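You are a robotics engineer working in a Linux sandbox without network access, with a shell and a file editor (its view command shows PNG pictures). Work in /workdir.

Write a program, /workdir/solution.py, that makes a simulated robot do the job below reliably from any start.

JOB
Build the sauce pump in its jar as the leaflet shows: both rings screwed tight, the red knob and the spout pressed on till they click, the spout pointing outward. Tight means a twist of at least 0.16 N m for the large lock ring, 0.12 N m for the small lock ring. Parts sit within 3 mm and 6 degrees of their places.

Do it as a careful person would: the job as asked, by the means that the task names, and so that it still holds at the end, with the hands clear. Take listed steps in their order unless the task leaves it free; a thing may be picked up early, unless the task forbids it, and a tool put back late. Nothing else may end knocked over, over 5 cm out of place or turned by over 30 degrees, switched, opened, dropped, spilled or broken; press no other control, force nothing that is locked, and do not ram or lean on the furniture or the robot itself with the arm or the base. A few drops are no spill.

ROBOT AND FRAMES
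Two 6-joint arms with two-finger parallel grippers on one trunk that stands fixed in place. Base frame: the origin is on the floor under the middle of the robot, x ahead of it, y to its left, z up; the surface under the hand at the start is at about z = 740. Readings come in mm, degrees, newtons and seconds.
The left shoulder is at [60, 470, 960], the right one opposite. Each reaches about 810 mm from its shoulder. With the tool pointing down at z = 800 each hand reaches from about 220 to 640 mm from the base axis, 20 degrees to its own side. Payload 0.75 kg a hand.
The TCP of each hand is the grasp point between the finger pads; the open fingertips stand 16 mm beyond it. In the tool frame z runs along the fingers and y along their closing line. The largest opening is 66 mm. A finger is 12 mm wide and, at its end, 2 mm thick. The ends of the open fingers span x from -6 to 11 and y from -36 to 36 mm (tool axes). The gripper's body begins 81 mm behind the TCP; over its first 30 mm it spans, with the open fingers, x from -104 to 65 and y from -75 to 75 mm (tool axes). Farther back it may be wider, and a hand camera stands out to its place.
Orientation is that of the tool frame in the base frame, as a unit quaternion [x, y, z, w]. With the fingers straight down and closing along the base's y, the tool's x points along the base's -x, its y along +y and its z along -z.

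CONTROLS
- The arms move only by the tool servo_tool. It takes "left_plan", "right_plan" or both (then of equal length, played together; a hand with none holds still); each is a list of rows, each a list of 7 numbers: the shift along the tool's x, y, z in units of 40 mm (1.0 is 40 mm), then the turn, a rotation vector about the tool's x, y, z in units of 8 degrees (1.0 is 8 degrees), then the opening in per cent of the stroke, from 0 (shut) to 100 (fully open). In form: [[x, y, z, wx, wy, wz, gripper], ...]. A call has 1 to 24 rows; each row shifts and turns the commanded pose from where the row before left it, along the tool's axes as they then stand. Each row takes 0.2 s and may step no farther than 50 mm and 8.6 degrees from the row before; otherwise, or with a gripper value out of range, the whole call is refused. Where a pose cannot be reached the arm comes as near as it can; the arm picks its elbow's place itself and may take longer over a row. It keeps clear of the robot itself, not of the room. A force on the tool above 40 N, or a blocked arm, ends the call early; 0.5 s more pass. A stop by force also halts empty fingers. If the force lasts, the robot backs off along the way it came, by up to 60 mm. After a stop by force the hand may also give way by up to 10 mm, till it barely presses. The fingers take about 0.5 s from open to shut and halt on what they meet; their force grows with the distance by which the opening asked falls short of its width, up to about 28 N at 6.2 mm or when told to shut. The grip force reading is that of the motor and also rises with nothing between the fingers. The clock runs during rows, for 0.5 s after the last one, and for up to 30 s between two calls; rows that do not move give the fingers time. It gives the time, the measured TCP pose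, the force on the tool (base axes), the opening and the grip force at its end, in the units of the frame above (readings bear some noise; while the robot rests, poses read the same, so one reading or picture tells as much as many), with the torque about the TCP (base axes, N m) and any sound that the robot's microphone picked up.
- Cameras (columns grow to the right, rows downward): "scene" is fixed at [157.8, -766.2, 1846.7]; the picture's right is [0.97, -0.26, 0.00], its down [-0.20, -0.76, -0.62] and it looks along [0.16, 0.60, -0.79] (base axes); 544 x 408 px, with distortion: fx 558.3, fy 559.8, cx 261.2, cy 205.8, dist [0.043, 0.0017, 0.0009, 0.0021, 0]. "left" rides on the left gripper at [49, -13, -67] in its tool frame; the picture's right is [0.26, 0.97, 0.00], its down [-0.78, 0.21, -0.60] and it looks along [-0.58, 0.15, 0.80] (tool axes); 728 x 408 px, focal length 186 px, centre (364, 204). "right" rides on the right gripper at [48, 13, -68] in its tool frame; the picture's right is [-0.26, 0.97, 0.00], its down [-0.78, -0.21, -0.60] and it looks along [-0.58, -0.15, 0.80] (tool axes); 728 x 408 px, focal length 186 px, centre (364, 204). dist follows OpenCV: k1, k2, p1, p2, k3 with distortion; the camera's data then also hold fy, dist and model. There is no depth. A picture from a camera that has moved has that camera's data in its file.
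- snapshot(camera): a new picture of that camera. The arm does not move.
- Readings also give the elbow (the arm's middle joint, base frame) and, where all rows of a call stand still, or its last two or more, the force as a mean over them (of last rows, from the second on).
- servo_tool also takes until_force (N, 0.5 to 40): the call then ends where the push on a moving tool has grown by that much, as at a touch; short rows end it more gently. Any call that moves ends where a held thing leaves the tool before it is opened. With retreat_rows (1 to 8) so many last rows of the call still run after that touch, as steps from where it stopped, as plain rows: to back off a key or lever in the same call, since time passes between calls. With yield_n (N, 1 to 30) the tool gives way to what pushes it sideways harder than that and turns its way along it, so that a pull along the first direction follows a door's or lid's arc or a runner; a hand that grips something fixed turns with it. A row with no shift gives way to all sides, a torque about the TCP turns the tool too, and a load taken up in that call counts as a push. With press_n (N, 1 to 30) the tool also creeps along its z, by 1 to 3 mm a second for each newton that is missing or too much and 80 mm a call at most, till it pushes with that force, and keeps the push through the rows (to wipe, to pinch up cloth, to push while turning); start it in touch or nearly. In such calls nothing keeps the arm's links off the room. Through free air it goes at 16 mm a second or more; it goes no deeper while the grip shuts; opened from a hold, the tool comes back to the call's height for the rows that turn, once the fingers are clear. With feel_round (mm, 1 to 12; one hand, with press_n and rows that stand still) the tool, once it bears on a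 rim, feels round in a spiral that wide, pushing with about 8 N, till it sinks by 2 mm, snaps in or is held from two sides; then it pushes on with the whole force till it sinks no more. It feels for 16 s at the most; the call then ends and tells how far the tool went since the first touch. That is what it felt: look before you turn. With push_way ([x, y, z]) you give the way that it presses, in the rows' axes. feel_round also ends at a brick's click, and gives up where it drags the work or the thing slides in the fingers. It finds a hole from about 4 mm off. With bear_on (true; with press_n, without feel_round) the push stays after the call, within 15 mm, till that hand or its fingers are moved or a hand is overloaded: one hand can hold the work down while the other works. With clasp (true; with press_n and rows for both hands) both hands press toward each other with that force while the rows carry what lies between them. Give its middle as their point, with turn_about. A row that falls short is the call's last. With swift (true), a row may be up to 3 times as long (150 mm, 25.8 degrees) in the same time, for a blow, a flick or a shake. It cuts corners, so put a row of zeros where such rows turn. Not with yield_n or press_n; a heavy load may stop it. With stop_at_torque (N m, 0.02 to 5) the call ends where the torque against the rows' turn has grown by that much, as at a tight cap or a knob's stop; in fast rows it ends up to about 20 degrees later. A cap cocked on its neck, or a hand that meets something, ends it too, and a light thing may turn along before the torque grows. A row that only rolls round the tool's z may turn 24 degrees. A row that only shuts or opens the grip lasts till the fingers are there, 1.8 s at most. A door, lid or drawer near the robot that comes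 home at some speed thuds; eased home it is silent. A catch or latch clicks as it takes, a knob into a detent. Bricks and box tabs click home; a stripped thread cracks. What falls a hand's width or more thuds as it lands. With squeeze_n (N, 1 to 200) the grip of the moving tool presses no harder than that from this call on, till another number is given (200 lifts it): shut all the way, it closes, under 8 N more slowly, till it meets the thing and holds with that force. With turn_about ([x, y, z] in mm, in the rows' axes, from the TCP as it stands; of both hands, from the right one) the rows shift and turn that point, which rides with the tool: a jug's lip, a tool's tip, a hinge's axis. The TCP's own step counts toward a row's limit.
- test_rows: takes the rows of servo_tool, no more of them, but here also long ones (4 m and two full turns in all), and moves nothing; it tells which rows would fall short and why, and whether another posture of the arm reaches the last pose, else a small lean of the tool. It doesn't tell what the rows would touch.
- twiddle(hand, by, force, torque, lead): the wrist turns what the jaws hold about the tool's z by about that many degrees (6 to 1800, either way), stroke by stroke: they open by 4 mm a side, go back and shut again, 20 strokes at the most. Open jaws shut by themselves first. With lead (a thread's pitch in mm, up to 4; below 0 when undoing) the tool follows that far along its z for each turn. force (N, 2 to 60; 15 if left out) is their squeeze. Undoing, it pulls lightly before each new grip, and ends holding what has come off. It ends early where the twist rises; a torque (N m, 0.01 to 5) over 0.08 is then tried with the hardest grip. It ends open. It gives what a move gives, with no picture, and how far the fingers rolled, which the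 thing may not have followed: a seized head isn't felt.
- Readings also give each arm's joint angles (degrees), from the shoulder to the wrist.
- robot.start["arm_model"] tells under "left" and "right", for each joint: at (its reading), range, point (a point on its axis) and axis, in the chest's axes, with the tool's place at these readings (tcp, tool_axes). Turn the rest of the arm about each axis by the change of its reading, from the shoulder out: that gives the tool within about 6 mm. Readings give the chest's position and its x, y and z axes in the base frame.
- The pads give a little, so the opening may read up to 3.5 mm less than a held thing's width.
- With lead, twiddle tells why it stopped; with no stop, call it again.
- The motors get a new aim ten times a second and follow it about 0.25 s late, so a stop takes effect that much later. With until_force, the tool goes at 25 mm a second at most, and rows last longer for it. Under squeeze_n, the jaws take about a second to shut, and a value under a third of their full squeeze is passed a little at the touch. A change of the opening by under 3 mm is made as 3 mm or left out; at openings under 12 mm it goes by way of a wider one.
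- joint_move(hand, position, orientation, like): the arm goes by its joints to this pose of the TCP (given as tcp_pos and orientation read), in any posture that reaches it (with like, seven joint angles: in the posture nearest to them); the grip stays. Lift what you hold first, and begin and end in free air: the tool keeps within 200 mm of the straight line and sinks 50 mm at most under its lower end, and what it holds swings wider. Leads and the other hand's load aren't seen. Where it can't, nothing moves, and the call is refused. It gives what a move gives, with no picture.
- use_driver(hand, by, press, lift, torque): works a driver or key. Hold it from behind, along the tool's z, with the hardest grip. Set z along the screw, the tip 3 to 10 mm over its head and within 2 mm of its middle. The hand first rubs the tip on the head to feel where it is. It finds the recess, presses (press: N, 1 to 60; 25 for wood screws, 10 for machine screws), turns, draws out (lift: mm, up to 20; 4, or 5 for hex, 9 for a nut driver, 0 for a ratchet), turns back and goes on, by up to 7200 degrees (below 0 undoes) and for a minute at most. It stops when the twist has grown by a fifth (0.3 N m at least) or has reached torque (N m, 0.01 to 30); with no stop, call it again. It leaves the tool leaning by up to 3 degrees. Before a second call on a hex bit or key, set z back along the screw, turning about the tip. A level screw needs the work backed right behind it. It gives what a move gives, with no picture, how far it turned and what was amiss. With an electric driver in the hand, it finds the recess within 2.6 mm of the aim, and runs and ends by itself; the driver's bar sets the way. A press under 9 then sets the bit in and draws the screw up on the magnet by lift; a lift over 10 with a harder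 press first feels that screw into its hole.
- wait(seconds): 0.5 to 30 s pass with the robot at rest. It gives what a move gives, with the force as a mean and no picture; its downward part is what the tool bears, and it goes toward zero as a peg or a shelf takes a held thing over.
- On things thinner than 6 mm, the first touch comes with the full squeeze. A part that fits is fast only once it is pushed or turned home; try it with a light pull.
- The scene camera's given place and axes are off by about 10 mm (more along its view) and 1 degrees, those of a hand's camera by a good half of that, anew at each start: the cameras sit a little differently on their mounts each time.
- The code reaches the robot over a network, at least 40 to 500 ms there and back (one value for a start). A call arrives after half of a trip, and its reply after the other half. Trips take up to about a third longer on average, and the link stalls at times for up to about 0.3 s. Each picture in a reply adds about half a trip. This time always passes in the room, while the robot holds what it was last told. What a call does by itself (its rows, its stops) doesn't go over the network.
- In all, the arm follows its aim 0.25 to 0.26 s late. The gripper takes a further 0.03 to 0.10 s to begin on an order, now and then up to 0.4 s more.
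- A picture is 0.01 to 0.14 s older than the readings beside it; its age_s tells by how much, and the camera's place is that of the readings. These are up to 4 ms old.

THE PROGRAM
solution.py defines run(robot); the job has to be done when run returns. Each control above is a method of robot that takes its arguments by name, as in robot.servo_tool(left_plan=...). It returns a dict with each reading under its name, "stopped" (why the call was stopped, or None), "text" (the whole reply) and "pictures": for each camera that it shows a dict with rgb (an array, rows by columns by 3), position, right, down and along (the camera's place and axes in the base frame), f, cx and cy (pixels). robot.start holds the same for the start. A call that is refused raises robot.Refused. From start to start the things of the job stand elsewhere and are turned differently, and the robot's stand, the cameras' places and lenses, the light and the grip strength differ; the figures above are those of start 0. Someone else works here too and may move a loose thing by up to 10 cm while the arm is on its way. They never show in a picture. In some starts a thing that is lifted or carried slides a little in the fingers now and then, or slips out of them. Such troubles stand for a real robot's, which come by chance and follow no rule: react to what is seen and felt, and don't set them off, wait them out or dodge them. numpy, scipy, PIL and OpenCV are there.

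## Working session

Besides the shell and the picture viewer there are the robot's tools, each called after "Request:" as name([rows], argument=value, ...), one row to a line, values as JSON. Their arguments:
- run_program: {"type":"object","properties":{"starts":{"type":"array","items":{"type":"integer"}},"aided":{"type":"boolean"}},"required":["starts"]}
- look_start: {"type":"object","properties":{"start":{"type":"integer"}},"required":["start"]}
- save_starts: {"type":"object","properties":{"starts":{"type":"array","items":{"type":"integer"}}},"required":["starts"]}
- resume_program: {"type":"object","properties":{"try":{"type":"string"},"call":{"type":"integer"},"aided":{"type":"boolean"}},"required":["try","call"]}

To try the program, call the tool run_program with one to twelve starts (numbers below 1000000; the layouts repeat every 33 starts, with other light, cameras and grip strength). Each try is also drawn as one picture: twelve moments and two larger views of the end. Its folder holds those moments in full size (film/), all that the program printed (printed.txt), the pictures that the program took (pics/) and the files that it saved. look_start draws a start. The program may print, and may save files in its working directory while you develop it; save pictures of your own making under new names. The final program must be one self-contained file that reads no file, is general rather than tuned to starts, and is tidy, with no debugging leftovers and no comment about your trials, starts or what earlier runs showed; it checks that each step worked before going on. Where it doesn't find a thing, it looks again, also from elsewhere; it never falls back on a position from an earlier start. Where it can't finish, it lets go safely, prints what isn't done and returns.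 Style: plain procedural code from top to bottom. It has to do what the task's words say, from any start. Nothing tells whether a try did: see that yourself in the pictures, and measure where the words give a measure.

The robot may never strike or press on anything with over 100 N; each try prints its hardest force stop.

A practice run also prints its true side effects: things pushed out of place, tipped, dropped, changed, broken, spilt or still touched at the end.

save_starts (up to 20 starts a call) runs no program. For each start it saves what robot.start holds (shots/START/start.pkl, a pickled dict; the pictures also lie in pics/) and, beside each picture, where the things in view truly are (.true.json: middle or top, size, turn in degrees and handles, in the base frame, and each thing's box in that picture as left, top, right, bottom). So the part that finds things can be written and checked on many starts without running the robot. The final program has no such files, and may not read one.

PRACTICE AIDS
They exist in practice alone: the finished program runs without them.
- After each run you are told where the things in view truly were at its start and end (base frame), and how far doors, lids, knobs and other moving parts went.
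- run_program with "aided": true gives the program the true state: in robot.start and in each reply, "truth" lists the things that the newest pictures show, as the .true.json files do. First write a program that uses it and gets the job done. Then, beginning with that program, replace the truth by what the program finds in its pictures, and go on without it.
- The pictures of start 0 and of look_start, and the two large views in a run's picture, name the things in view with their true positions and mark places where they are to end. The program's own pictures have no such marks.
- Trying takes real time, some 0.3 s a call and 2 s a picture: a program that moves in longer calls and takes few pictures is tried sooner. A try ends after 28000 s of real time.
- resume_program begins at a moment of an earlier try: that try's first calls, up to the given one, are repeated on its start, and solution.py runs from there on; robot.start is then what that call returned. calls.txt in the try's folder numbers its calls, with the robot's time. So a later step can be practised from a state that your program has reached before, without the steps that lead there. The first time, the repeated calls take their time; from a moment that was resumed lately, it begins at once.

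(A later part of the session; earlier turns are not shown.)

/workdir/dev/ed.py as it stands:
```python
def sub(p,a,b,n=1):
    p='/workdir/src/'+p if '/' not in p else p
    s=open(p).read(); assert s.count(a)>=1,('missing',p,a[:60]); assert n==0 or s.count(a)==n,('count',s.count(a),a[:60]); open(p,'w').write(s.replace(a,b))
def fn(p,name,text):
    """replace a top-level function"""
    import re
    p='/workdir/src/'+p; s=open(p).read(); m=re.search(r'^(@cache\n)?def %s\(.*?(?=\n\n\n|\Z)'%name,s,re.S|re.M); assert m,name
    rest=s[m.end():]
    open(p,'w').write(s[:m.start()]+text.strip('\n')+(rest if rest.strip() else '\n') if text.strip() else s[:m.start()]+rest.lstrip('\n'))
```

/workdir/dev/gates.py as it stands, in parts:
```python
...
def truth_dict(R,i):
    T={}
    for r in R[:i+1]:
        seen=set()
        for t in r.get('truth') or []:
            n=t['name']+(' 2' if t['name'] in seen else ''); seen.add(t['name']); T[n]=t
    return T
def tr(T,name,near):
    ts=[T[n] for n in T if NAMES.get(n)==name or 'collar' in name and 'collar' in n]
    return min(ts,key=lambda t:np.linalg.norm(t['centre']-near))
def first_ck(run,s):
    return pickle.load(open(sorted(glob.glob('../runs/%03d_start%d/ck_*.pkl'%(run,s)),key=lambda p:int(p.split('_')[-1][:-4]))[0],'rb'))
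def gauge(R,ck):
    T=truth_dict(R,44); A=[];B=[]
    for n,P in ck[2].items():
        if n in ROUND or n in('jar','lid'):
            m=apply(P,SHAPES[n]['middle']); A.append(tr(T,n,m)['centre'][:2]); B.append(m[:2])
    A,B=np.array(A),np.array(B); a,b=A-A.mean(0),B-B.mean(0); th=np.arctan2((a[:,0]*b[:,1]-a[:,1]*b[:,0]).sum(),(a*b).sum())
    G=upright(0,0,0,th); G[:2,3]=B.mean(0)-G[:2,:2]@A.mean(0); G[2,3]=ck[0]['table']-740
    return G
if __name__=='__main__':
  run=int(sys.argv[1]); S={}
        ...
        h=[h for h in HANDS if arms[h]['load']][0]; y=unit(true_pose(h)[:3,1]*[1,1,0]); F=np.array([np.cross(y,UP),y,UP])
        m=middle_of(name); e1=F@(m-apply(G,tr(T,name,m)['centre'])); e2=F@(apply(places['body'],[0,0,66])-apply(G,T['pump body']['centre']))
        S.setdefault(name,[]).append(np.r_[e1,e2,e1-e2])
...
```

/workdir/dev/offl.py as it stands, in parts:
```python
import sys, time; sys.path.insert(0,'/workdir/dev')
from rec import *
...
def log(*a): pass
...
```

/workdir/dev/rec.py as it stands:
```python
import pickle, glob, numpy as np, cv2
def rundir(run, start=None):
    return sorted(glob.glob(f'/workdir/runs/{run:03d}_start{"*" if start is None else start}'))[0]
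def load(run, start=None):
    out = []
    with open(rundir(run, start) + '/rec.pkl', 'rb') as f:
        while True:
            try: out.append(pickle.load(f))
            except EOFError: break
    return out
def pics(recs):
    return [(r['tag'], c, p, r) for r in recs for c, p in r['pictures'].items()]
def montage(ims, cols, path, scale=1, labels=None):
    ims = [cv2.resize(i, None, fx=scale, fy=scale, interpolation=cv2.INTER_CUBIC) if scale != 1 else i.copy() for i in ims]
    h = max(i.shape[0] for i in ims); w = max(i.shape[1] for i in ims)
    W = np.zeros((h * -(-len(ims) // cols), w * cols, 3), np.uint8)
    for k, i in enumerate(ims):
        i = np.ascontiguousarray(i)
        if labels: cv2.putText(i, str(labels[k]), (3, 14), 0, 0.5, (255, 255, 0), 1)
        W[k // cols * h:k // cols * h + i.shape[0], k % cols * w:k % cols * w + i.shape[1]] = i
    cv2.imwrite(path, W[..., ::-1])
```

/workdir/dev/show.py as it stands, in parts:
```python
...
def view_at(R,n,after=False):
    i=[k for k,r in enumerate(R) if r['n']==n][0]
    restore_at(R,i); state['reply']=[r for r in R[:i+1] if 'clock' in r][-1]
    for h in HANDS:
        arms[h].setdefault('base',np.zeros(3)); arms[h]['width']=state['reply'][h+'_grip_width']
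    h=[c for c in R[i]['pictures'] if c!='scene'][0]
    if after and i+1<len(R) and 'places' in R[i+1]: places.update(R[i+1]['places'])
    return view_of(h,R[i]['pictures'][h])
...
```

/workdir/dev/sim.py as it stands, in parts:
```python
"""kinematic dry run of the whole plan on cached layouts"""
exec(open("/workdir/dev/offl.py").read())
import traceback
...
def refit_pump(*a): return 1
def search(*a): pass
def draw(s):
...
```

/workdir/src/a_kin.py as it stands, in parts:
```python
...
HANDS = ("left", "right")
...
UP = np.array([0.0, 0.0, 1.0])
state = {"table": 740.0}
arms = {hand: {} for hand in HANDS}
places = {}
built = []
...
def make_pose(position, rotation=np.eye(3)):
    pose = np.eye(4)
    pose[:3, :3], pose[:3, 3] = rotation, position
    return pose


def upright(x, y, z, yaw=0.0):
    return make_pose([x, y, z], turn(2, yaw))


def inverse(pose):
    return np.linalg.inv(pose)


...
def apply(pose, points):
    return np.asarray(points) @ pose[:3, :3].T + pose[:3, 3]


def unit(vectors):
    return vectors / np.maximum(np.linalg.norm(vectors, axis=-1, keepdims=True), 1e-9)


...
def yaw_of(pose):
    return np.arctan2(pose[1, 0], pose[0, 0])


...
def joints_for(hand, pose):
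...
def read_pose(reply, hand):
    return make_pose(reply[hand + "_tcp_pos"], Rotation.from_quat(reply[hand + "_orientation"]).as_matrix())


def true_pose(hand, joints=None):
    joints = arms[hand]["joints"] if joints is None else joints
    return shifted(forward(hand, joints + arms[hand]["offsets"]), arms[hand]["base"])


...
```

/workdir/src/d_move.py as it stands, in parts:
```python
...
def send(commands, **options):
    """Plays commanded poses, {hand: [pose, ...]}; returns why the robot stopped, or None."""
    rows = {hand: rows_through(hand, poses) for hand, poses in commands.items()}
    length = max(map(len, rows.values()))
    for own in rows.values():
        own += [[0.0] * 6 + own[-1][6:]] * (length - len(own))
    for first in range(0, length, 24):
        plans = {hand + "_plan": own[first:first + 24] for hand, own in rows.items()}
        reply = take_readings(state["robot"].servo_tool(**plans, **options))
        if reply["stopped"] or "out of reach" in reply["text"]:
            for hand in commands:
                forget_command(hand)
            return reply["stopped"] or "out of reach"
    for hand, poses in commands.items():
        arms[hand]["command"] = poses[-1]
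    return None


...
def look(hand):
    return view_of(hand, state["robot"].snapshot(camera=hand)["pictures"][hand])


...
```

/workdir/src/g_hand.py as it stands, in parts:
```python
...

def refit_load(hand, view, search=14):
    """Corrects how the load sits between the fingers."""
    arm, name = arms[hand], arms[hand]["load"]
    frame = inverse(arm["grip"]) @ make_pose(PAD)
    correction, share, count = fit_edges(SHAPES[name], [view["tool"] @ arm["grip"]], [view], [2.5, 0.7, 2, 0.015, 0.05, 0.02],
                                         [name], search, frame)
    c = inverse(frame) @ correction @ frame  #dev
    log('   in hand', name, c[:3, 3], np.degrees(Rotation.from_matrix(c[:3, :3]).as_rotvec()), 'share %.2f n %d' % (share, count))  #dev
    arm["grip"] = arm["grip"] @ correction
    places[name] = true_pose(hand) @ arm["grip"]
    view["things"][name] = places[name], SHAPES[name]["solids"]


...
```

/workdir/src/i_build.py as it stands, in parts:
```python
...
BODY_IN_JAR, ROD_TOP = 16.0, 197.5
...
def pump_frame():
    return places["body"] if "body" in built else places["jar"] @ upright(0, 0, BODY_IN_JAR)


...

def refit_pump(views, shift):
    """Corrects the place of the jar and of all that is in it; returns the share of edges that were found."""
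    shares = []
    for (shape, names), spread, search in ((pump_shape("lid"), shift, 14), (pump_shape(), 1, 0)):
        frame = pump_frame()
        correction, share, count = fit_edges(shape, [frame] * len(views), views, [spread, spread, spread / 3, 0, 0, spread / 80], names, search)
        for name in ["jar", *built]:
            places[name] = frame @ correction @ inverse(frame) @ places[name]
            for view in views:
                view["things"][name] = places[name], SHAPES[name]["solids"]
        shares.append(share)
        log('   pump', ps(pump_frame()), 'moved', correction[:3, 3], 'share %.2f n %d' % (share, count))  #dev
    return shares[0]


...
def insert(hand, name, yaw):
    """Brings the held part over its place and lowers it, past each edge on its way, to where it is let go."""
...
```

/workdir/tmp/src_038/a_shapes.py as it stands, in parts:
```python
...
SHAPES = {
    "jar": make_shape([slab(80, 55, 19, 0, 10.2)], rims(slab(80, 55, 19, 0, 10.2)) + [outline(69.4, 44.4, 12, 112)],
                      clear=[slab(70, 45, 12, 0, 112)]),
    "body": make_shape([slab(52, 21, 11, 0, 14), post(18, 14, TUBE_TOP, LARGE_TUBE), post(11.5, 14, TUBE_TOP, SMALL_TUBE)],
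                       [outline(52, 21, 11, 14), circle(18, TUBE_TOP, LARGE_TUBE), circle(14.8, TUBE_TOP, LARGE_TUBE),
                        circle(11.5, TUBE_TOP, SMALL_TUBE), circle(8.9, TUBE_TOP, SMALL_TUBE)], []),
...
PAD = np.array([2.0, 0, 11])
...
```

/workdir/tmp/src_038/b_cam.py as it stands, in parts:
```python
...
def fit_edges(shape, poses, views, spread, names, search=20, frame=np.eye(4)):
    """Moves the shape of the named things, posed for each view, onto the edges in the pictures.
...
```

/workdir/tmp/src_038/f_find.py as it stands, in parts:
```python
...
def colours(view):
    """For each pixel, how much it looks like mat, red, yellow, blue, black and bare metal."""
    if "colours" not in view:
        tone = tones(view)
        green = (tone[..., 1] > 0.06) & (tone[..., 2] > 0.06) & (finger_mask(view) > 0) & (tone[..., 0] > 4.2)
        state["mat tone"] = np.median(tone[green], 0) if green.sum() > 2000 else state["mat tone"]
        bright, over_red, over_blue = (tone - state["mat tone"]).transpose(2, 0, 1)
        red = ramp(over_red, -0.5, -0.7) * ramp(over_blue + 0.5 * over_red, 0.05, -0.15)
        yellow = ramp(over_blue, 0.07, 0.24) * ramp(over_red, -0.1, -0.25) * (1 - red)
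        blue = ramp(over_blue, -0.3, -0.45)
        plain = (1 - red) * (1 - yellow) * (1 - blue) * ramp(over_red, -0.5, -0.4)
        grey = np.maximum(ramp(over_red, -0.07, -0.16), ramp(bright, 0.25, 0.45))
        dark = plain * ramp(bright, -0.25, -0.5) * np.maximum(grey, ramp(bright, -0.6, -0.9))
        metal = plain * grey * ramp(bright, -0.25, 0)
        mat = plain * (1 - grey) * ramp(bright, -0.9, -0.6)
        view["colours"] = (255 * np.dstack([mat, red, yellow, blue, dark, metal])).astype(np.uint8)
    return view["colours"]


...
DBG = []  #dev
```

```bash
cd /workdir/runs; for s in 99 100 103 104 106 107; do echo == $s; grep -E "GATE|felt|past gate|down " 038_start$s/log.txt | sed 's/  */ /g' | awk '/GATE/{printf "\n%s", substr($0, index($0,"GATE")+5)} /past gate/{printf " | past %s", $5} /felt/{printf " FELT %s", $4} / down /{printf " down %s", $4}' | cut -c1-150; echo; done
```

```text
== 99

body 96 err [1.79 1.67 0.74] tilt 2 lean 13 | past 89.2 down 2.4
large ball 132.0 err [ 0.36 -0.11 -1.42] tilt 1 lean 11
small ball 132.0 err [0.28 0.22 0.22] tilt 2 lean 24
spring 132.0 err [-1.2 0.03 -0.1 ] tilt 0 lean -1 | past 125.2 down 114.2
rod 132.0 err [-0.02 -0.51 -0.02] tilt 1 lean 1 | past 123.9 down 84.6
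lid 197.5 err [ 1.14 0.48 -2.51] tilt 0 lean 12 | past 189.4
lid 127.0 err [ 1.43 -0.12 -2.32] tilt 0 lean 12 | past 120.4
lid 97 err [ 0.38 -0.63 -2.47] tilt 0 lean 12 | past 97.8 down 97.7
bush 197.5 err [-0.75 0.01 0.04] tilt 1 lean 2 | past 189.9
bush 132.0 err [-0.13 -0.22 -0.57] tilt 2 lean 2 | past 125.8 down 125.7
large ring 197.5 err [-1.13 -0.66 0.64] tilt 1 lean 23 | past 184.2
large ring 136 err [-0.68 -0.09 -0.31] tilt 1 lean 23 | past 126.4 down 118.1
small ring 132.0 err [-0.98 -0.14 1.68] tilt 2 lean 11 | past 126.3 down 120.9
first collar 197.5 err [-3.56 -0.83 2.59] tilt 2 lean 26 | past 184.6 down 149.0
second collar 197.5 err [-1.12 -1.12 0.23] tilt 1 lean 24 | past 187.0 down 159.8
spout 132.0 err [-1.57 0.96 1.05] tilt 3 lean -68 | past 123.9 down 122.6
knob 197.5 err [-0.78 0.1 -0.31] tilt 1 lean 23 | past 190.9 down 188.3

== 100

body 96 err [2.44 0.53 1.36] tilt 3 lean -8 | past 84.9 down -0.1
large ball 132.0 err [1.86 1.1 0.53] tilt 1 lean 24
small ball 132.0 err [ 1.15 0.63 -2.98] tilt 3 lean -0
spring 132.0 err [-0.35 -0.39 -1.51] tilt 2 lean -2 | past 124.8 down 113.5
rod 132.0 err [-1.14 -0.87 -0.51] tilt 1 lean 1 | past 123.8 down 85.1
lid 197.5 err [ 0.82 0.31 -2.44] tilt 0 lean 12 | past 190.6
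lid 127.0 err [ 0.39 0.41 -2.34] tilt 0 lean 12 | past 118.1
lid 97 err [ 1.23 1.61 -2.48] tilt 0 lean 12 | past 94.9 down 94.9
bush 197.5 err [-0.3 -0.85 -0.73] tilt 2 lean -3 | past 183.8
bush 132.0 err [-0.23 0.34 -1.16] tilt 2 lean -3 | past 126.5 down 125.8
large ring 197.5 err [ 1.04 1.15 -1.74] tilt 0 lean 32 | past 186.0
large ring 136 err [ 0.41 0.25 -1.44] tilt 1 lean 32 | past 133.1 FELT 120.2 down 120.2
small ring 132.0 err [-1.78 0.38 0.99] tilt 1 lean 23 | past 127.4 down 120.8
first collar 197.5 err [-0.22 0.71 0.09] tilt 1 lean 10 | past 189.2 down 148.5
second collar 197.5 err [-0.37 -0.29 -0.33] tilt 1 lean 34 | past 184.0 down 159.4
spout 132.0 err [1.2 0.67 1.51] tilt 5 lean -58 | past 122.5 down 121.7
knob 197.5 err [ 1.77 -0.04 -2.09] tilt 2 lean 31 | past 190.1 down 190.5

== 103

body 96 err [ 1.01 -1.41 -0.04] tilt 2 lean 25 | past 86.8 down 0.9
large ball 132.0 err [-0.76 0.17 -1.61] tilt 149 lean 1
small ball 132.0 err [ 0.95 -1.16 -3.15] tilt 0 lean 1
spring 132.0 err [-1.77 -0.17 0.66] tilt 3 lean 15 | past 125.4 down 114.6
rod 132.0 err [-2.32 -1.14 -0.07] tilt 0 lean 24 | past 122.8 down 83.8
lid 197.5 err [ 1.11 -0.71 -1.43] tilt 1 lean 12 | past 188.5
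lid 127.0 err [ 1.43 -0.05 -1.73] tilt 1 lean 13 | past 117.4
lid 97 err [ 0.11 -0.67 -1.47] tilt 0 lean 12 | past 95.3 down 93.6
bush 197.5 err [-0.61 -1.14 -0.39] tilt 2 lean -2 | past 187.7
bush 132.0 err [-0.88 -1.21 -0.51] tilt 2 lean -2 | past 126.0 down 126.1
large ring 197.5 err [-1.87 -0.26 1.57] tilt 0 lean 32 | past 187.7
large ring 136 err [-2.28 -0.91 0.97] tilt 0 lean 32 | past 125.5 down 118.2
small ring 132.0 err [-1.81 0.8 2.5 ] tilt 0 lean 24 | past 129.9 FELT 115.8 down 116.1
first collar 197.5 err [-2.09 0.31 3.3 ] tilt 2 lean -2 | past 189.2 down 149.6
second collar 197.5 err [-2.47 -0.57 2.08] tilt 2 lean 22 | past 196.7 FELT 157.7 down 158.2
spout 132.0 err [-1.28 -0.14 0.99] tilt 3 lean -74 | past 129.9 FELT 129.1

== 104

body 96 err [-4.01 -1.33 2.81] tilt 1 lean 34 | past 87.1 down 1.0
large ball 132.0 err [-2.08 -0.09 0.59] tilt 117 lean 25
small ball 132.0 err [ 1.28 0.29 -1.89] tilt 2 lean 0
spring 132.0 err [-3.23 0.21 1.22] tilt 3 lean 44 | past 121.4 down 111.1
rod 132.0 err [-1.47 -0.4 1.85] tilt 1 lean 13 | past 124.5 down 86.4
lid 197.5 err [-1.26 0.96 -0.57] tilt 0 lean 41 | past 187.8
lid 127.0 err [-1.23 0.56 0.13] tilt 0 lean 41 | past 117.9
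lid 97 err [0.37 0.49 0.13] tilt 1 lean 42 | past 95.7 down 94.0
bush 197.5 err [-0.98 0.35 1.87] tilt 2 lean 1 | past 187.1
bush 132.0 err [-0.58 0.05 1.53] tilt 2 lean 2 | past 126.1 down 125.0
large ring 197.5 err [ 1.01 0.24 -0.19] tilt 2 lean 10 | past 186.8
large ring 136 err [ 0.2 -0.12 -0.43] tilt 2 lean 10 | past 126.5 down 118.8
small ring 132.0 err [0.49 0.46 1.02] tilt 1 lean -14 | past 122.1 down 118.7
first collar 197.5 err [-1.34 -0.64 2.08] tilt 2 lean 11 | past 189.1 down 149.8
second collar 197.5 err [ 0.06 -0.42 2.06] tilt 1 lean -1 | past 187.5 down 157.9
spout 132.0 err [0.29 0.34 2.32] tilt 3 lean -85 | past 129.2 FELT 114.7 down 117.7
knob 197.5 err [-0.1 0.81 -0.6 ] tilt 0 lean -0 | past 189.6 down 190.3

== 106

body 96 err [-0.67 -0.34 1.53] tilt 0 lean 12 | past 87.9 down 5.4
large ball 132.0 err [-0.39 0.42 -0.44] tilt 1 lean 12
small ball 132.0 err [ 1. -0.52 -0.81] tilt 1 lean 1
spring 132.0 err [-0.95 -0.49 0.84] tilt 2 lean -2 | past 125.7 down 112.9
rod 132.0 err [-2.51 -0.9 2.37] tilt 1 lean 13 | past 123.0 down 85.3
lid 197.5 err [ 0.09 0.46 -0.94] tilt 1 lean 44 | past 188.3
lid 127.0 err [-1.22 0.74 -0.53] tilt 1 lean 44 | past 116.8
lid 97 err [ 0.13 1.41 -1.14] tilt 0 lean 44 | past 96.7 down 96.8
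bush 197.5 err [-0.58 -1.25 0.31] tilt 1 lean -1 | past 191.3
bush 132.0 err [-0.53 -0.47 -0.19] tilt 1 lean -1 | past 126.4 down 126.2
large ring 197.5 err [-1.77 -0.01 2.18] tilt 1 lean 24 | past 189.5
large ring 136 err [-1.82 0.71 2.2 ] tilt 1 lean 24 | past 127.2 down 118.5
small ring 132.0 err [-1.06 0.37 -0.1 ] tilt 1 lean 33 | past 121.3 down 118.2
first collar 197.5 err [-2.85 -1.5 1.24] tilt 1 lean 34 | past 189.8 down 149.6
second collar 197.5 err [-2.98 -0.39 4.65] tilt 2 lean 14 | past 189.9 down 161.3
spout 132.0 err [-0.95 0.06 0.16] tilt 3 lean -67 | past 121.2 down 121.8
knob 197.5 err [ 0.04 1.72 -0.3 ] tilt 0 lean -30 | past 195.7 down 191.1

== 107

body 96 err [-0.69 0.32 -0.47] tilt 1 lean 1 | past 86.9 down 0.7
large ball 132.0 err [-0.67 0.01 0.37] tilt 2 lean 1
small ball 132.0 err [ 1.54 0.19 -4.56] tilt 5 lean 0
spring 132.0 err [-0.27 -0.75 0.32] tilt 1 lean -1 | past 121.3 down 111.2
rod 132.0 err [-0.57 0.17 0.2 ] tilt 0 lean 0 | past 121.8 down 83.4
lid 197.5 err [ 0.12 -0.07 -1.12] tilt 0 lean 12 | past 188.5
lid 127.0 err [-0.7 -0.8 -1.21] tilt 0 lean 12 | past 117.7
lid 97 err [-0.33 -0.04 -1.48] tilt 0 lean 12 | past 91.8 down 91.7
bush 197.5 err [-0.08 0.05 -4.48] tilt 1 lean -14 | past 186.6
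bush 132.0 err [ 0.65 -0.17 -3.62] tilt 1 lean -14 | past 129.1 down 129.0
large ring 197.5 err [-0.25 1.06 -1.96] tilt 1 lean 11 | past 186.8
large ring 136 err [-0.22 0.33 -1.58] tilt 2 lean 11 | past 132.0 down 120.5
small ring 132.0 err [-1.64 -0.65 1.43] tilt 2 lean 22 | past 122.2 down 117.2
first collar 197.5 err [-2.81 0.15 1.59] tilt 2 lean 21 | past 188.3 down 148.6
second collar 197.5 err [-1.96 0.89 0.95] tilt 2 lean 23 | past 197.4 FELT 198.0
```

```bash
cd /workdir/dev; cat > inhand.py <<'EOF'
"""inhand.py run starts.. : replays the sight fits of each pick and put with the present code; errors in the survey's gauge"""
from gates import *
cv2.setNumThreads(1)
TAG=['']; DBG=[]
def say_truth(*a): pass
import show, offl
G_=offl.__dict__
G_.update(say_truth=say_truth, TAG=TAG)
def episodes(R):
    out=[]; cur=None
    for i,r in enumerate(R):
        if r['call'][0]!='snapshot': continue
        h=r['call'][1]['camera']; kind,_,name=r['tag'].partition(' ')
        load=r['arms'][h]['load']
        if kind=='pick' and not load:
            if not cur or cur['name']!=name or cur['held']: cur=dict(name=name,hand=h,sight=[],held=[],put=[]); out.append(cur)
            cur['sight'].append(i)
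        elif kind=='pick' and load and cur: cur['held'].append(i)
        elif kind=='put' and load and cur and cur['name']==load: cur['put'].append(i)
    return [e for e in out if len(e['put'])>=2 and e['held']]
def cases(run,s):
    p='/workdir/tmp/ih_%d_%d.pkl'%(run,s)
    if os.path.exists(p): return pickle.load(open(p,'rb'))
    R=load(run,s); ck=first_ck(run,s); G=gauge(R,ck); state['table']=ck[0]['table']; out=[]
    for e in episodes(R):
        h=e['hand']; c=dict(e,G=G,table=ck[0]['table'],tone=ck[0]['mat tone'])
        for k in ('sight','held','put'):
            c[k]=[dict(view=view_at(R,R[i]['n']),places=dict(R[i]['places']),arms={a:dict(R[i]['arms'][a]) for a in HANDS},built=R[i]['built'],T=truth_dict(R,i),n=R[i]['n']) for i in e[k]]
        i=e['held'][0]; c['grip joints']=R[i-2]['arms'][h]['joints'] if R[i-1]['call'][0]=='servo_tool' else None
        last=[r for r in R[:i-1] if 'clock' in r][-1]; c['grip joints']=joints_for(h,read_pose(last,h))
        out.append(c)
    pickle.dump(out,open(p,'wb')); return out
import os
def enter(k):
    for h in HANDS: arms[h].update(k['arms'][h])
    places.clear(); places.update(k['places']); built[:]=k['built']
def replay(c):
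    h,name=c['hand'],c['name']; state['table']=c['table']; state['mat tone']=c['tone']; G=c['G']
    k=c['held'][0]; enter(k); out=[]
    def err(k):
        y=unit(k['view']['tool'][:3,1]*[1,1,0]); F=np.array([np.cross(y,UP),y,UP]); P=k['view']['tool']@arms[h]['grip']
        m=apply(P,(31,0,33) if name=='spout' else SHAPES[name]['middle']); return F,F@(m-apply(G,tr(k['T'],name,m)['centre']))
    out.append(err(k)[1])
    G_['refit_load'](h,k['view'],True); grip=arms[h]['grip']; out.append(err(k)[1]); views=[]
    enter(c['put'][0]); arms[h]['grip']=grip
    for k,shift in zip(c['put'],(3,1)):
        arms[h]['joints']=k['view']['joints']; views.append(k['view']); G_['refit_load'](h,k['view'])
        if shift>1 or name not in('body','lid'): G_['refit_pump'](views,shift)
    F,e=err(k); out.append(e)
    if built: out.append(F@(apply(places['body'],[0,0,132])-apply(G,np.add(k['T']['pump body']['centre'],[0,0,66]))))
    else: out.append(np.zeros(3))
    out.append(out[-2]-out[-1]); return np.array(out)
if __name__=='__main__':
    S={}
    for a in sys.argv[1:]:
        if ':' not in a: continue
        run,ss=a.split(':')
        for s in ss.split(','):
            for c in cases(int(run),int(s)): S.setdefault(c['name'].replace('first ','').replace('second ',''),[]).append(replay(c))
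    print('%-11s'%'',*['%-34s'%t for t in('at grip','after lift','at pump','pump','rel')])
    f=lambda v:' '.join('%4.1f'%x for x in v)
    for k,v in S.items(): v=np.array(v); print('%-11s'%k,*['%s |%s    '%(f(np.median(v[:,j],0)),f(v[:,j].std(0))) for j in range(5)])
    A=np.vstack([v for k,v in S.items() if k!='body']); print('rms',np.sqrt((A**2).mean(0)).round(2).tolist())
    if '-v' in sys.argv:
        for k,v in S.items():
            for e in v: print('%-11s'%k,*[f(x)+'    ' for x in e])
EOF
python3 - <<'EOF'
import sys; sys.path.insert(0,'/workdir/dev')
from ed import *
sub('g_hand.py','def refit_load(hand, view, search=14):','def refit_load(hand, view, first=False, search=14):')
EOF
time python3 inhand.py 38:99,100,103,104,106,107
```

```text
            at grip                            after lift                         at pump                            pump                               rel                               
body        -0.5  0.0 -0.6 | 2.0  0.6  1.0      0.3  0.2 -2.0 | 1.6  0.6  1.2      0.6  0.5 -1.6 | 2.1  0.9  1.0      0.0  0.0  0.0 | 0.0  0.0  0.0      0.6  0.5 -1.6 | 2.1  0.9  1.0    
large ball   1.1  0.2 -0.4 | 0.7  0.6  1.1      1.1  0.0 -0.6 | 0.7  0.6  0.6      0.9 -0.0 -1.1 | 0.9  1.0  1.2      0.6 -0.1 -1.6 | 0.8  0.4  0.9      0.3 -0.3  0.0 | 0.9  0.8  0.8    
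small ball   0.3 -0.0 -0.2 | 0.6  0.2  0.8     -0.0 -0.1  0.1 | 0.4  0.2  0.6     -0.5 -0.1  0.6 | 0.7  0.7  1.7      0.6 -0.1 -1.5 | 0.8  0.4  0.8     -1.2  0.1  2.6 | 0.3  0.4  1.5    
spring       0.1  0.1 -0.9 | 0.9  0.4  1.2      1.6  0.2 -2.1 | 0.7  0.3  0.7      1.5 -0.1 -1.9 | 0.5  0.8  0.5      0.4 -0.5 -1.5 | 0.8  0.7  0.9      1.1  0.2 -0.5 | 0.9  0.4  0.6    
rod          0.6 -0.5 -1.2 | 1.2  0.5  0.8      1.3 -0.0 -1.9 | 1.0  0.6  0.8      1.7 -0.2 -2.2 | 1.4  0.6  0.5      0.9 -0.4 -1.5 | 0.9  0.5  0.8      1.3  0.2 -0.3 | 0.7  0.4  0.9    
lid         -0.7  0.5 -0.3 | 0.9  0.7  0.3     -0.2  0.4 -0.3 | 1.5  0.6  0.4     -0.3  0.4  0.1 | 1.5  0.8  0.7      0.7  0.1 -1.5 | 1.2  1.1  0.8     -0.4 -0.0  1.2 | 0.9  0.6  1.0    
bush         0.0 -0.2 -0.3 | 0.9  0.8  0.7      0.4 -0.1 -0.9 | 0.8  0.7  0.7      0.6  0.4 -0.7 | 0.7  0.4  1.6      0.6  0.2 -0.6 | 0.8  0.5  0.9      0.6  0.2 -0.0 | 0.6  0.3  1.8    
large ring  -0.4 -0.5  0.7 | 0.7  0.4  0.8     -0.1 -0.5  0.1 | 0.2  0.4  0.8      0.1 -0.0  0.6 | 1.1  0.7  1.3     -0.8 -0.1  1.0 | 0.8  0.8  0.8      0.8  0.1 -0.3 | 1.5  0.6  1.3    
small ring   0.0  0.0 -0.2 | 0.5  0.3  1.0      0.8 -0.1 -0.8 | 0.6  0.4  0.9      1.3 -0.1 -0.8 | 0.5  0.4  0.8      0.0 -0.1  0.7 | 0.4  0.8  0.8      1.5 -0.2 -1.3 | 0.7  0.5  0.3    
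collar      -0.3  0.1  0.1 | 1.1  0.6  0.7      0.3  0.1 -0.3 | 0.8  0.6  0.9      2.0 -0.1 -0.9 | 1.4  0.8  1.3     -0.1 -0.5  0.5 | 0.8  0.6  0.7      2.2  0.3 -1.4 | 1.2  0.6  1.1    
spout        1.4  0.3 -1.6 | 0.6  0.7  1.0      1.3  0.7 -0.5 | 1.1  0.7  1.3      1.8  0.2 -1.9 | 1.0  0.5  1.4      0.9  0.8  0.0 | 0.9  0.5  1.1      1.0 -0.3 -0.8 | 0.7  0.3  0.8    
knob         0.4  0.1 -0.5 | 0.8  0.2  1.0      0.3  0.2  0.5 | 0.8  0.2  0.1     -0.7 -0.1  0.5 | 0.6  0.8  1.4     -0.7 -0.2 -0.1 | 0.5  0.3  1.1      0.2  0.2  0.3 | 0.6  1.0  1.0    
rms [[1.11, 0.61, 1.04], [1.29, 0.58, 1.22], [1.64, 0.76, 1.63], [0.99, 0.71, 1.38], [1.44, 0.61, 1.6]]
real	0m15.941s
user	0m28.456s
sys	0m0.574s
```

```bash
cd /workdir/dev; python3 - <<'EOF'
import sys; sys.path.insert(0,'/workdir/dev')
from ed import *
fn('g_hand.py','refit_load','''
def refit_load(hand, view, first=False, search=14):
    """Corrects how the load sits between the fingers: they may shift it as they shut, and later it may sink in them."""
    arm, name = arms[hand], arms[hand]["load"]
    across = view["tool"][:3, 1]
    ahead = unit(np.cross(across, UP))
    frame = inverse(view["tool"] @ arm["grip"]) @ make_pose(apply(view["tool"], PAD), np.column_stack([ahead, across, np.cross(ahead, across)]))
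    spread = eval(os.environ["S1"] if first else os.environ["S2"])
    correction, share, count = fit_edges(SHAPES[name], [view["tool"] @ arm["grip"]], [view], spread, [name], search, frame)
    c = inverse(frame) @ correction @ frame  #dev
    log('   in hand', name, c[:3, 3], np.degrees(Rotation.from_matrix(c[:3, :3]).as_rotvec()), 'share %.2f n %d' % (share, count))  #dev
    arm["grip"] = arm["grip"] @ correction
    places[name] = true_pose(hand) @ arm["grip"]
    view["things"][name] = places[name], SHAPES[name]["solids"]
''')
EOF
sed -i 's/^import sys, time;/import sys, time, os;/' offl.py
for p in "[1.5,.7,.4,.015,.04,.02] [0,0,0,0,0,0]" "[1.5,.7,.4,.015,.04,.02] [.3,.3,1.5,.01,.03,.01]" ; do set -- $p; S1=$1 S2=$2 python3 inhand.py 38:99,100,103,104,106,107 | cut -c1-11,47-116,152-190; done
```

```text
            after lift                         at pump                            rel                               
body         0.3  0.1 -1.8 | 1.6  0.6  1.0     -0.4  0.2 -0.7 | 3.5  0.8  2.1     -0.4  0.2 -0.7 | 3.5  0.8  2.1    
large ball   1.1  0.1 -0.5 | 1.0  0.6  1.0      1.1  0.0 -0.6 | 0.9  0.9  1.0      0.4 -0.2  0.5 | 0.9  0.7  1.4    
small ball   0.3 -0.1 -0.2 | 0.4  0.3  0.8      0.5 -0.0 -0.0 | 0.8  0.6  1.3     -0.5  0.2  1.6 | 0.4  0.3  1.2    
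spring       1.0  0.2 -0.9 | 0.5  0.3  1.1      1.5 -0.5 -0.8 | 0.9  1.0  0.8      0.8 -0.0  0.4 | 1.1  0.6  0.8    
rod          1.0 -0.2 -1.3 | 1.0  0.5  0.8      1.4 -0.3 -1.0 | 0.9  0.5  0.5      0.6  0.0  0.9 | 0.2  0.4  0.7    
lid         -0.4  0.4 -0.3 | 1.5  0.6  0.3     -0.3  0.5  0.0 | 1.3  0.7  1.1     -0.5 -0.0  1.9 | 0.6  0.6  1.1    
bush         0.2 -0.1 -0.4 | 0.7  0.8  0.7      0.7  0.3 -0.0 | 0.7  0.3  1.2      0.2  0.1  0.5 | 0.7  0.3  1.6    
large ring  -0.4 -0.3  0.5 | 0.3  0.5  0.8     -0.8  0.1  1.0 | 0.9  0.7  1.0     -0.3  0.3  0.3 | 1.4  0.6  1.1    
small ring   0.6 -0.0 -0.3 | 0.8  0.3  0.9      0.7  0.3 -0.0 | 1.0  0.6  1.1      0.5  0.2 -0.8 | 0.8  0.5  0.9    
collar       0.1  0.2 -0.0 | 1.1  0.7  0.7     -0.1 -0.0  0.9 | 1.1  0.8  1.0      0.2  0.4  0.0 | 0.9  0.8  1.0    
spout        1.9  0.6 -1.3 | 0.5  0.8  0.9     -0.0  0.1 -2.7 | 1.3  0.8  1.3     -0.9 -0.7 -2.7 | 0.9  0.6  0.4    
knob         0.5  0.1 -0.2 | 0.6  0.2  0.7     -0.5 -0.2  0.5 | 0.6  1.0  1.2      0.2  0.2  0.4 | 0.1  1.1  0.3    
rms [[1.11,1.24, 0.8, 1.45], [0.99, 0.7, 1.38], [0.98, 0.66, 1.54]]
            after lift                         at pump                            rel                               
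body         0.3  0.1 -1.8 | 1.6  0.6  1.0      0.4  0.4 -1.3 | 2.0  0.9  1.0      0.4  0.4 -1.3 | 2.0  0.9  1.0    
large ball   1.1  0.1 -0.5 | 1.0  0.6  1.0      1.2  0.1 -0.9 | 0.9  0.9  1.3      0.5 -0.2  0.4 | 0.9  0.7  1.3    
small ball   0.3 -0.1 -0.2 | 0.4  0.3  0.8      0.5 -0.0  0.0 | 0.8  0.6  1.7     -0.5  0.2  2.1 | 0.4  0.3  1.5    
spring       1.0  0.2 -0.9 | 0.5  0.3  1.1      1.6 -0.4 -1.3 | 0.8  0.9  0.8      0.7 -0.0 -0.2 | 1.0  0.5  0.8    
rod          1.0 -0.2 -1.3 | 1.0  0.5  0.8      1.3 -0.3 -1.0 | 0.9  0.5  0.5      0.5  0.1  0.4 | 0.3  0.3  0.7    
lid         -0.4  0.4 -0.3 | 1.5  0.6  0.3     -0.5  0.4 -0.0 | 1.4  0.8  0.7     -0.6 -0.0  1.3 | 0.7  0.6  0.9    
bush         0.2 -0.1 -0.4 | 0.7  0.8  0.7      0.7  0.3 -0.7 | 0.6  0.4  1.4      0.3  0.1  0.1 | 0.6  0.3  1.7    
large ring  -0.4 -0.3  0.5 | 0.3  0.5  0.8     -0.8  0.0  0.9 | 1.0  0.7  1.1     -0.2  0.2  0.2 | 1.4  0.6  1.3    
small ring   0.6 -0.0 -0.3 | 0.8  0.3  0.9      0.7  0.1 -0.4 | 0.9  0.5  0.9      0.5  0.1 -0.9 | 0.8  0.5  0.7    
collar       0.1  0.2 -0.0 | 1.1  0.7  0.7     -0.1 -0.0  0.4 | 1.0  0.9  0.6      0.3  0.4 -0.4 | 0.9  0.8  0.5    
spout        1.9  0.6 -1.3 | 0.5  0.8  0.9     -0.1  0.2 -2.5 | 1.4  0.8  1.2     -0.4 -0.5 -2.5 | 0.8  0.6  0.3    
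knob         0.5  0.1 -0.2 | 0.6  0.2  0.7     -0.6 -0.2  0.7 | 0.5  0.9  1.1      0.2  0.2  0.3 | 0.1  1.0  0.6    
rms [[1.11,1.23, 0.8, 1.48], [0.99, 0.7, 1.38], [0.97, 0.64, 1.41]]
```

```bash
cd /workdir/dev; python3 - <<'EOF'
import sys; sys.path.insert(0,'/workdir/dev')
from ed import *
sub('i_build.py','''        frame = pump_frame()
        correction, share, count = fit_edges(shape, [frame] * len(views), views, [spread, spread, spread / 3, 0, 0, spread / 80], names, search)
        for name in ["jar", *built]:
            places[name] = frame @ correction @ inverse(frame) @ places[name]
''','''        before = pump_frame()
        frame = upright(*before[:2, 3], state["table"] + BODY_IN_JAR, yaw_of(before)) if search else before
        correction, share, count = fit_edges(shape, [frame] * len(views), views, [spread, spread, float(os.environ["SZ"]), 0, 0, spread / 80], names, search)
        for name in ["jar", *built]:
            places[name] = frame @ correction @ inverse(before) @ places[name]
''')
EOF
for z in 0.1 0.3 0.7; do SZ=$z S1="[1.5,.7,.4,.015,.04,.02]" S2="[.3,.3,1.5,.01,.03,.01]" python3 inhand.py 38:99,100,103,104,106,107 | cut -c1-11,116-190 > ../tmp/z$z.txt; SZ=$z; done; paste ../tmp/z0.1.txt ../tmp/z0.7.txt | cut -c1-170
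```

```text
             pump                               rel                               	             pump                               rel                               
body          0.0  0.0  0.0 | 0.0  0.0  0.0      0.4  0.4 -1.3 | 2.0  0.9  1.0    	body          0.0  0.0  0.0 | 0.0  0.0  0.0      0.4  0.4 -1.3 | 2.0  0.9  1.0    
large ball    0.1 -0.1 -0.0 | 0.6  0.7  0.0      1.1 -0.1 -0.9 | 0.6  0.4  1.3    	large ball    0.4 -0.1 -1.2 | 0.8  0.4  0.5      0.5 -0.1 -0.3 | 0.8  0.7  1.2    
small ball    0.3 -0.3 -0.0 | 0.8  0.6  0.0     -0.2 -0.3  0.1 | 0.8  0.5  1.7    	small ball    0.3 -0.4 -0.9 | 0.7  0.4  0.5     -0.3  0.1  0.9 | 0.5  0.4  1.5    
spring        0.0 -0.4 -0.0 | 0.9  0.7  0.0      0.8  0.1 -1.3 | 1.0  0.5  0.8    	spring        0.3 -0.4 -0.8 | 0.8  0.7  0.5      0.8 -0.0 -0.6 | 1.0  0.5  0.7    
rod           0.6 -0.2 -0.0 | 0.9  0.6  0.0      0.8  0.1 -1.0 | 0.3  0.5  0.5    	rod           0.7 -0.3 -0.5 | 0.9  0.6  0.2      0.7  0.1 -0.5 | 0.3  0.4  0.4    
lid           0.2  0.5 -0.0 | 1.1  0.8  0.0     -0.1  0.1 -0.0 | 0.8  0.6  0.6    	lid           0.2  0.5 -0.1 | 1.2  0.8  0.1     -0.1  0.1  0.1 | 0.8  0.6  0.6    
bush          0.7  0.2  0.0 | 0.8  0.4  0.0      0.4  0.0 -0.7 | 0.5  0.3  1.4    	bush          0.7  0.2  0.1 | 0.8  0.5  0.2      0.4  0.0 -0.7 | 0.5  0.3  1.2    
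large ring   -0.7 -0.2  0.0 | 0.6  0.8  0.0     -0.1  0.4  0.8 | 1.2  0.6  1.1    	large ring   -0.7 -0.1  0.7 | 0.6  0.8  0.2     -0.0  0.3  0.1 | 1.2  0.6  1.0    
small ring    0.2  0.0  0.0 | 0.4  0.7  0.0      0.4  0.1 -0.4 | 1.0  0.6  0.9    	small ring    0.2 -0.0  0.6 | 0.4  0.7  0.9      0.6 -0.0 -0.8 | 0.6  0.5  0.7    
collar       -0.0 -0.4  0.0 | 0.9  0.7  0.0      0.1  0.5  0.4 | 0.8  0.8  0.6    	collar       -0.1 -0.5  0.5 | 0.8  0.6  0.6      0.3  0.5 -0.2 | 0.9  0.8  0.5    
spout         1.4  0.9 -0.0 | 1.1  0.5  0.0     -0.4 -0.6 -2.4 | 0.8  0.5  1.1    	spout         0.9  1.0 -0.5 | 1.0  0.6  0.9     -0.5 -0.5 -2.3 | 0.8  0.5  0.4    
knob         -0.7 -0.2  0.0 | 0.7  0.2  0.0      0.1  0.2  0.7 | 0.2  1.0  1.1    	knob         -0.7 -0.1  0.3 | 0.7  0.2  0.3      0.1  0.1  0.3 | 0.2  1.0  0.9    
rms [[1.11,	rms [[1.11,
```

```bash
cd /workdir/dev; python3 - <<'EOF'
import sys; sys.path.insert(0,'/workdir/dev')
from ed import *
sub('i_build.py','float(os.environ["SZ"])','0.5')
sub('g_hand.py','eval(os.environ["S1"] if first else os.environ["S2"])','[1.5, 0.7, 0.4, 0.015, 0.04, 0.02] if first else [0.3, 0.3, 1.5, 0.01, 0.03, 0.01]')
EOF
cat slips.py; for r in 36 37 38 39 40; do ls -d ../runs/0${r}_* 2>/dev/null | wc -l; done; python3 slips.py 38 | cut -c1-200 | head -30;  python3 slips.py 37 | cut -c1-200 | head -30; python3 slips.py 40 | cut -c1-200 | head -20
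```

```text
"""slips.py run : in-hand motion by the truth"""
from show import *
import os
run=int(sys.argv[1])
for d in sorted(glob.glob('../runs/%03d_start*'%run)):
    s=int(d.split('start')[-1]); R=load(run,s); prev={h:None for h in HANDS}; n=0; t0=0
    for i,r in enumerate(R[1:],1):
        if 'clock' not in r or not r.get('truth'): continue
        restore_at(R,i)
        for h in HANDS:
            name=arms[h]['load']
            if not name: prev[h]=None; continue
            T=true_pose(h,joints_for(h,read_pose(r,h))); m=apply(T@arms[h]['grip'],SHAPES[name]['middle'])
            ts=[t for t in r['truth'] if NAMES.get(t['name'])==name or 'collar' in name and 'collar' in t['name']]
            if not ts: continue
            t=min(ts,key=lambda t:np.linalg.norm(t['centre']-m)); c=np.array(t['centre'],float)
            if prev[h] is None: n+=1; t0=r['clock']; prev[h]=(apply(inverse(T),c),t['tilt'],T); continue
            p,tl,T0=prev[h]; dz=(c-apply(T,p))[2]
            if abs(dz)>3 and name!='spout' or abs(dz)>6: print(s,r['n'],r['tag'],'after %.1f s'%(r['clock']-t0),'dz %.1f'%dz,'tilt',tl,t['tilt'],'F',r[h+'_wrist_force'])
            prev[h]=(apply(inverse(T),c),t['tilt'],T)
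    print(s,'picks',n)
8
2
6
1
6
100 picks 16
103 98 put body after 4.1 s dz -4.6 tilt 1 7 F [-5.5, 6.2, -5.5]
103 picks 14
104 picks 17
106 picks 17
107 picks 12
99 423 put second collar after 6.6 s dz -4.0 tilt 0 2 F [-0.3, -0.1, 0.6]
99 picks 14
0 picks 0
1 picks 0
108 63 drop small ball after 2.8 s dz -171.1 tilt 1 1 F [0.4, 0.3, -2.9]
108 84 drop spring after 2.4 s dz -87.5 tilt 0 0 F [-2.1, 3.2, -0.1]
108 106 drop second collar after 3.1 s dz -147.5 tilt 1 180 F [-2.5, -2.5, -0.1]
108 127 drop knob after 3.4 s dz -100.7 tilt 3 0 F [5.0, 3.8, -1.7]
108 150 drop rod after 3.1 s dz -176.5 tilt 0 89 F [-0.3, 0.4, -2.3]
108 172 drop large ball after 2.7 s dz -158.6 tilt 1 24 F [0.7, -0.2, -2.8]
108 193 drop lid after 3.2 s dz -168.4 tilt 0 8 F [-2.6, 4.0, -0.9]
108 262 drop body after 2.8 s dz -128.7 tilt 1 91 F [5.0, -3.0, -0.4]
108 283 drop large ring after 2.7 s dz -168.7 tilt 1 0 F [2.0, 1.4, -1.8]
108 305 drop first collar after 3.6 s dz -101.9 tilt 0 0 F [6.5, -4.7, -0.7]
108 327 drop bush after 2.5 s dz -135.3 tilt 0 0 F [0.0, 0.9, -2.2]
108 355 drop spout after 3.9 s dz -134.9 tilt 92 101 F [4.5, 4.3, -0.7]
108 picks 12
111 67 drop spout after 2.3 s dz -113.6 tilt 100 101 F [5.6, 3.1, -2.4]
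111 88 drop large ball after 2.4 s dz -178.2 tilt 0 24 F [-2.1, -5.2, -0.6]
111 110 drop lid after 2.2 s dz -123.7 tilt 1 0 F [1.3, 0.1, -1.6]
111 131 drop small ring after 2.2 s dz -190.6 tilt 1 0 F [0.3, -1.3, -2.1]
111 153 drop body after 2.3 s dz -163.0 tilt 1 90 F [1.3, -2.0, -1.3]
111 174 drop first collar after 1.8 s dz -97.8 tilt 0 0 F [-2.2, 1.8, 1.2]
111 195 drop second collar after 2.6 s dz -210.7 tilt 1 0 F [-3.0, 2.7, -1.8]
```

```bash
cd /workdir/dev; sed -i 's/^def search(\*a): pass/def search(*a): pass\ndef renew_command(h): pass/' sim.py; cat par.sh; cd ..; time dev/par.sh dev/sim.py $(seq 99 131) 2>&1 | sort -n | cut -c1-230
```

```text
#!/bin/sh
# par.sh script starts... : runs on two cores
export OMP_NUM_THREADS=1 OPENBLAS_NUM_THREADS=1
s=$1; shift; cd /workdir; echo "$@" | tr ' ' '\n' | xargs -P2 -n1 python3 $s 2>&1 | sort -n -s -k1,1
Still running in the background as job /tmp/bash_jobs.1000/859b55f6c6b3 (pid 8796).
```

```bash
cd /workdir/runs; for d in 03[3-9]_* 040_*; do awk -v d=$d '/PICK|SLIDE/{n++} /SEARCH/{printf "%s t=%s pick%d %s %s; ", d, $1, n, $4, $5}' $d/log.txt; done; echo; ls -d 03[3-9]_* | tr '\n' ' '; cat /tmp/bash_jobs.1000/859b55f6c6b3/stdout
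```

```text
033_start99 t=648.0 pick9 first collar; 033_start99 t=744.1 pick10 first collar; 033_start99 t=768.2 pick11 first collar; 033_start99 t=862.5 pick12 first collar; 033_start99 t=886.6 pick13 first collar; 034_start99 t=653.2 pick1 first collar; 034_start99 t=679.8 pick2 first collar; 034_start99 t=702.2 pick3 first collar; 034_start99 t=724.3 pick4 first collar; 034_start99 t=746.4 pick5 first collar; 035_start100 t=176.6 pick4 body [487.91; 035_start100 t=190.1 pick5 body [488.32; 035_start100 t=203.8 pick6 body [488.31; 035_start100 t=217.4 pick7 body [488.29; 035_start100 t=230.7 pick8 body [488.31; 035_start103 t=147.7 pick2 jar [313.91; 035_start103 t=653.9 pick13 second collar; 035_start103 t=665.2 pick14 second collar; 035_start103 t=676.9 pick15 second collar; 035_start103 t=688.8 pick16 second collar; 035_start103 t=700.6 pick17 second collar; 035_start104 t=221.9 pick3 jar [317.4; 035_start99 t=117.5 pick1 body [553.93; 035_start99 t=136.0 pick2 body [554.27; 035_start99 t=712.6 pick12 first collar; 035_start99 t=734.4 pick13 first collar; 035_start99 t=756.0 pick14 first collar; 035_start99 t=777.5 pick15 first collar; 035_start99 t=799.2 pick16 first collar; 036_start104 t=484.2 pick10 bush [514.22; 036_start104 t=643.6 pick13 small ring; 036_start106 t=108.7 pick1 second collar; 036_start106 t=557.3 pick13 small ring; 038_start100 t=422.7 pick11 large ring; 040_start108 t=352.5 pick8 small ring; 040_start108 t=573.5 pick13 spout [; 040_start111 t=108.9 pick1 spout [; 040_start120 t=218.6 pick5 first collar; 040_start125 t=249.6 pick6 first collar; 
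033_start99 034_start99 035_start100 035_start103 035_start104 035_start99 036_start100 036_start102 036_start103 036_start104 036_start106 036_start107 036_start108 036_start99 037_start0 037_start1 038_start100 038_start103 038_start104 038_start106 038_start107 038_start99 039_start2 #!/bin/sh
# par.sh script starts... : runs on two cores
export OMP_NUM_THREADS=1 OPENBLAS_NUM_THREADS=1
s=$1; shift; cd /workdir; echo "$@" | tr ' ' '\n' | xargs -P2 -n1 python3 $s 2>&1 | sort -n -s -k1,1
```

```bash
cat /tmp/bash_jobs.1000/859b55f6c6b3/stdout; cd /workdir/dev; cat > moved.py <<'EOF'
"""moved.py runs : things that moved while not held"""
from rec import *
import sys
for run in map(int,sys.argv[1:]):
  for d in sorted(glob.glob('../runs/%03d_start*'%run)):
    s=int(d.split('start')[-1]); R=load(run,s); last={}; out=[]
    for r in R:
        for t in r.get('truth') or []:
            n=t['name']; c=np.array(t['centre'],float)
            if 'collar' in n: continue
            if n in last and np.hypot(*(c-last[n])[:2])>15 and abs(c[2]-last[n][2])<2 and c[2]<830 and not any(a['load'] for a in r['arms'].values()) and 'slide'!=r['tag']: out.append('%s %.0fmm #%d %s'%(n,np.linalg.norm(c-last[n]),r['n'],r['tag']))
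            last[n]=c
    print(run,s,len(R),out[:6])
EOF
python3 moved.py 36 38 | cut -c1-250
```

```text
#!/bin/sh
# par.sh script starts... : runs on two cores
export OMP_NUM_THREADS=1 OPENBLAS_NUM_THREADS=1
s=$1; shift; cd /workdir; echo "$@" | tr ' ' '\n' | xargs -P2 -n1 python3 $s 2>&1 | sort -n -s -k1,1
                     ~~~~~~^^^^^^
                    ~~~~~~~^^^
                ~~~~^^^^^^
    for n in STEPS: install(n)
    hand, yaw = take(name)
    way = plan(name, places[name], *onward)
  File "/workdir/dev/sim.py", line 42, in <module>
  File "/workdir/src/i_build.py", line 242, in take
  File "/workdir/src/i_build.py", line 253, in install
KeyError: 'spout'
Traceback (most recent call last):
99 21s [327.  61.] parks [] relays [] arcs [320, 240] hard [] 
100 23s [354.  96.] parks ['small ring', 'small ball'] relays [] arcs [320, 250] hard [] 
101 170s [ 420. -279.] parks ['body', 'spring', 'rod', 'lid'] relays ['body', 'spring', 'rod', 'lid', 'small ring'] arcs [320] hard [] FAIL RuntimeError('the small ring cannot be picked up') at screw large ring
102 28s [294.  48.] parks ['spout', 'first collar', 'small ball', 'second collar'] relays [] arcs [320, 150] hard [] 
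103 35s [318. -48.] parks ['first collar', 'spout'] relays ['spout'] arcs [320, 150] hard [('spout', '17.3')] 
104 36s [318. -24.] parks ['knob', 'second collar', 'spout'] relays ['spout'] arcs [320, 260] hard [] 
105 239s [354.  36.] parks ['lid', 'first collar', 'small ball', 'lid'] relays ['lid', 'spout'] arcs [320, 190] hard [] FAIL RuntimeError('the spout cannot be picked up') at put second collar
106 36s [342.   0.] parks ['second collar', 'small ball', 'spout'] relays ['spout'] arcs [320, 270] hard [] 
107 37s [270.  48.] parks ['bush', 'spout'] relays ['spout'] arcs [320, 140] hard [] 
108 34s [318.  24.] parks ['lid', 'bush', 'small ring', 'large ball', 'small ball', 'lid'] relays ['lid'] arcs [320, 260] hard [('lid', '20.0'), ('spout', '23.1')] 
109 27s [330.   0.] parks ['large ball', 'knob', 'lid'] relays ['lid'] arcs [320, 260] hard [] 
110 28s [318.   0.] parks ['lid', 'knob', 'second collar'] relays [] arcs [320, 270] hard [('body', '22.7')] FAIL KeyError('spout') at put second collar
111 89s [354. -60.] parks ['knob', 'bush', 'large ball'] relays ['lid'] arcs [] hard [] FAIL RuntimeError('the lid cannot be picked up') at put rod
112 20s [318. -24.] parks ['knob'] relays [] arcs [320, 260] hard [] 
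113 48s [330.   0.] parks ['lid', 'large ball', 'spout'] relays ['spout'] arcs [320, 270] hard [('spout', '18.0')] 
114 28s [330.   0.] parks ['knob', 'second collar', 'large ball'] relays ['body'] arcs [] hard [] FAIL RuntimeError('the body cannot be picked up') at slide
115 25s [ 318. -108.] parks ['first collar'] relays [] arcs [320, 150] hard [('lid', '17.5'), ('spout', '18.2')] 
116 23s [306.  96.] parks ['large ball'] relays [] arcs [320, 200] hard [] 
117 144s [414. 192.] parks ['lid', 'large ring', 'spout'] relays ['large ring', 'spout'] arcs [320, 130] hard [] 
118 32s [330. -12.] parks ['bush', 'second collar', 'lid'] relays ['lid'] arcs [320, 260] hard [] 
119 23s [342. -36.] parks ['spout', 'first collar'] relays [] arcs [320, 220] hard [('spout', '18.4')] 
120 26s [366.   0.] parks ['lid', 'second collar'] relays ['body'] arcs [] hard [] FAIL RuntimeError('the body cannot be picked up') at slide
121 42s [294. -36.] parks ['large ring', 'spring', 'small ball'] relays [] arcs [320, 220] hard [] 
122 51s [342.  72.] parks ['knob', 'small ball', 'spout'] relays ['spout'] arcs [320, 170] hard [('spout', '29.7')] 
123 94s [330.   0.] parks ['second collar', 'small ball', 'spout'] relays ['large ball', 'small ring'] arcs [320] hard [('large ring', '18.1')] FAIL RuntimeError('the small ring cannot be picked up') at screw large ring
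124 38s [318.   0.] parks ['second collar', 'large ball', 'small ball'] relays [] arcs [320, 270] hard [] 
125 32s [270.   0.] parks ['large ring', 'bush'] relays [] arcs [320, 260] hard [('lid', '17.6')] 
126 32s [366.   0.] parks ['lid', 'knob', 'first collar', 'lid'] relays ['lid'] arcs [320, 260] hard [('lid', '19.9')] 
127 26s [318.   0.] parks ['spring', 'second collar'] relays ['body'] arcs [] hard [] FAIL RuntimeError('the body cannot be picked up') at slide
128 50s [318. -24.] parks ['knob', 'bush', 'second collar', 'small ball', 'lid'] relays ['lid'] arcs [320, 260] hard [('lid', '17.1')] 
129 28s [306. -36.] parks ['lid', 'body'] relays [] arcs [320, 240] hard [] 
130 28s [366.   0.] parks ['lid', 'knob', 'bush', 'first collar', 'second collar'] relays ['body'] arcs [] hard [] FAIL RuntimeError('the body cannot be picked up') at slide
131 43s [318. -24.] parks ['spout'] relays ['spout'] arcs [320, 260] hard [('spout', '22.3')] 
36 100 269 []
36 102 60 []
36 103 356 []
36 104 399 ['guide bush 55mm #257 pick bush']
36 106 431 ['pump body 15mm #374 screw large ring', 'large valve ball 15mm #374 screw large ring']
36 107 58 []
36 108 310 []
36 99 201 []
38 100 588 ['large lock ring 73mm #305 pick large ring']
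38 103 532 []
38 104 578 []
38 106 580 []
38 107 482 []
38 99 517 []
```

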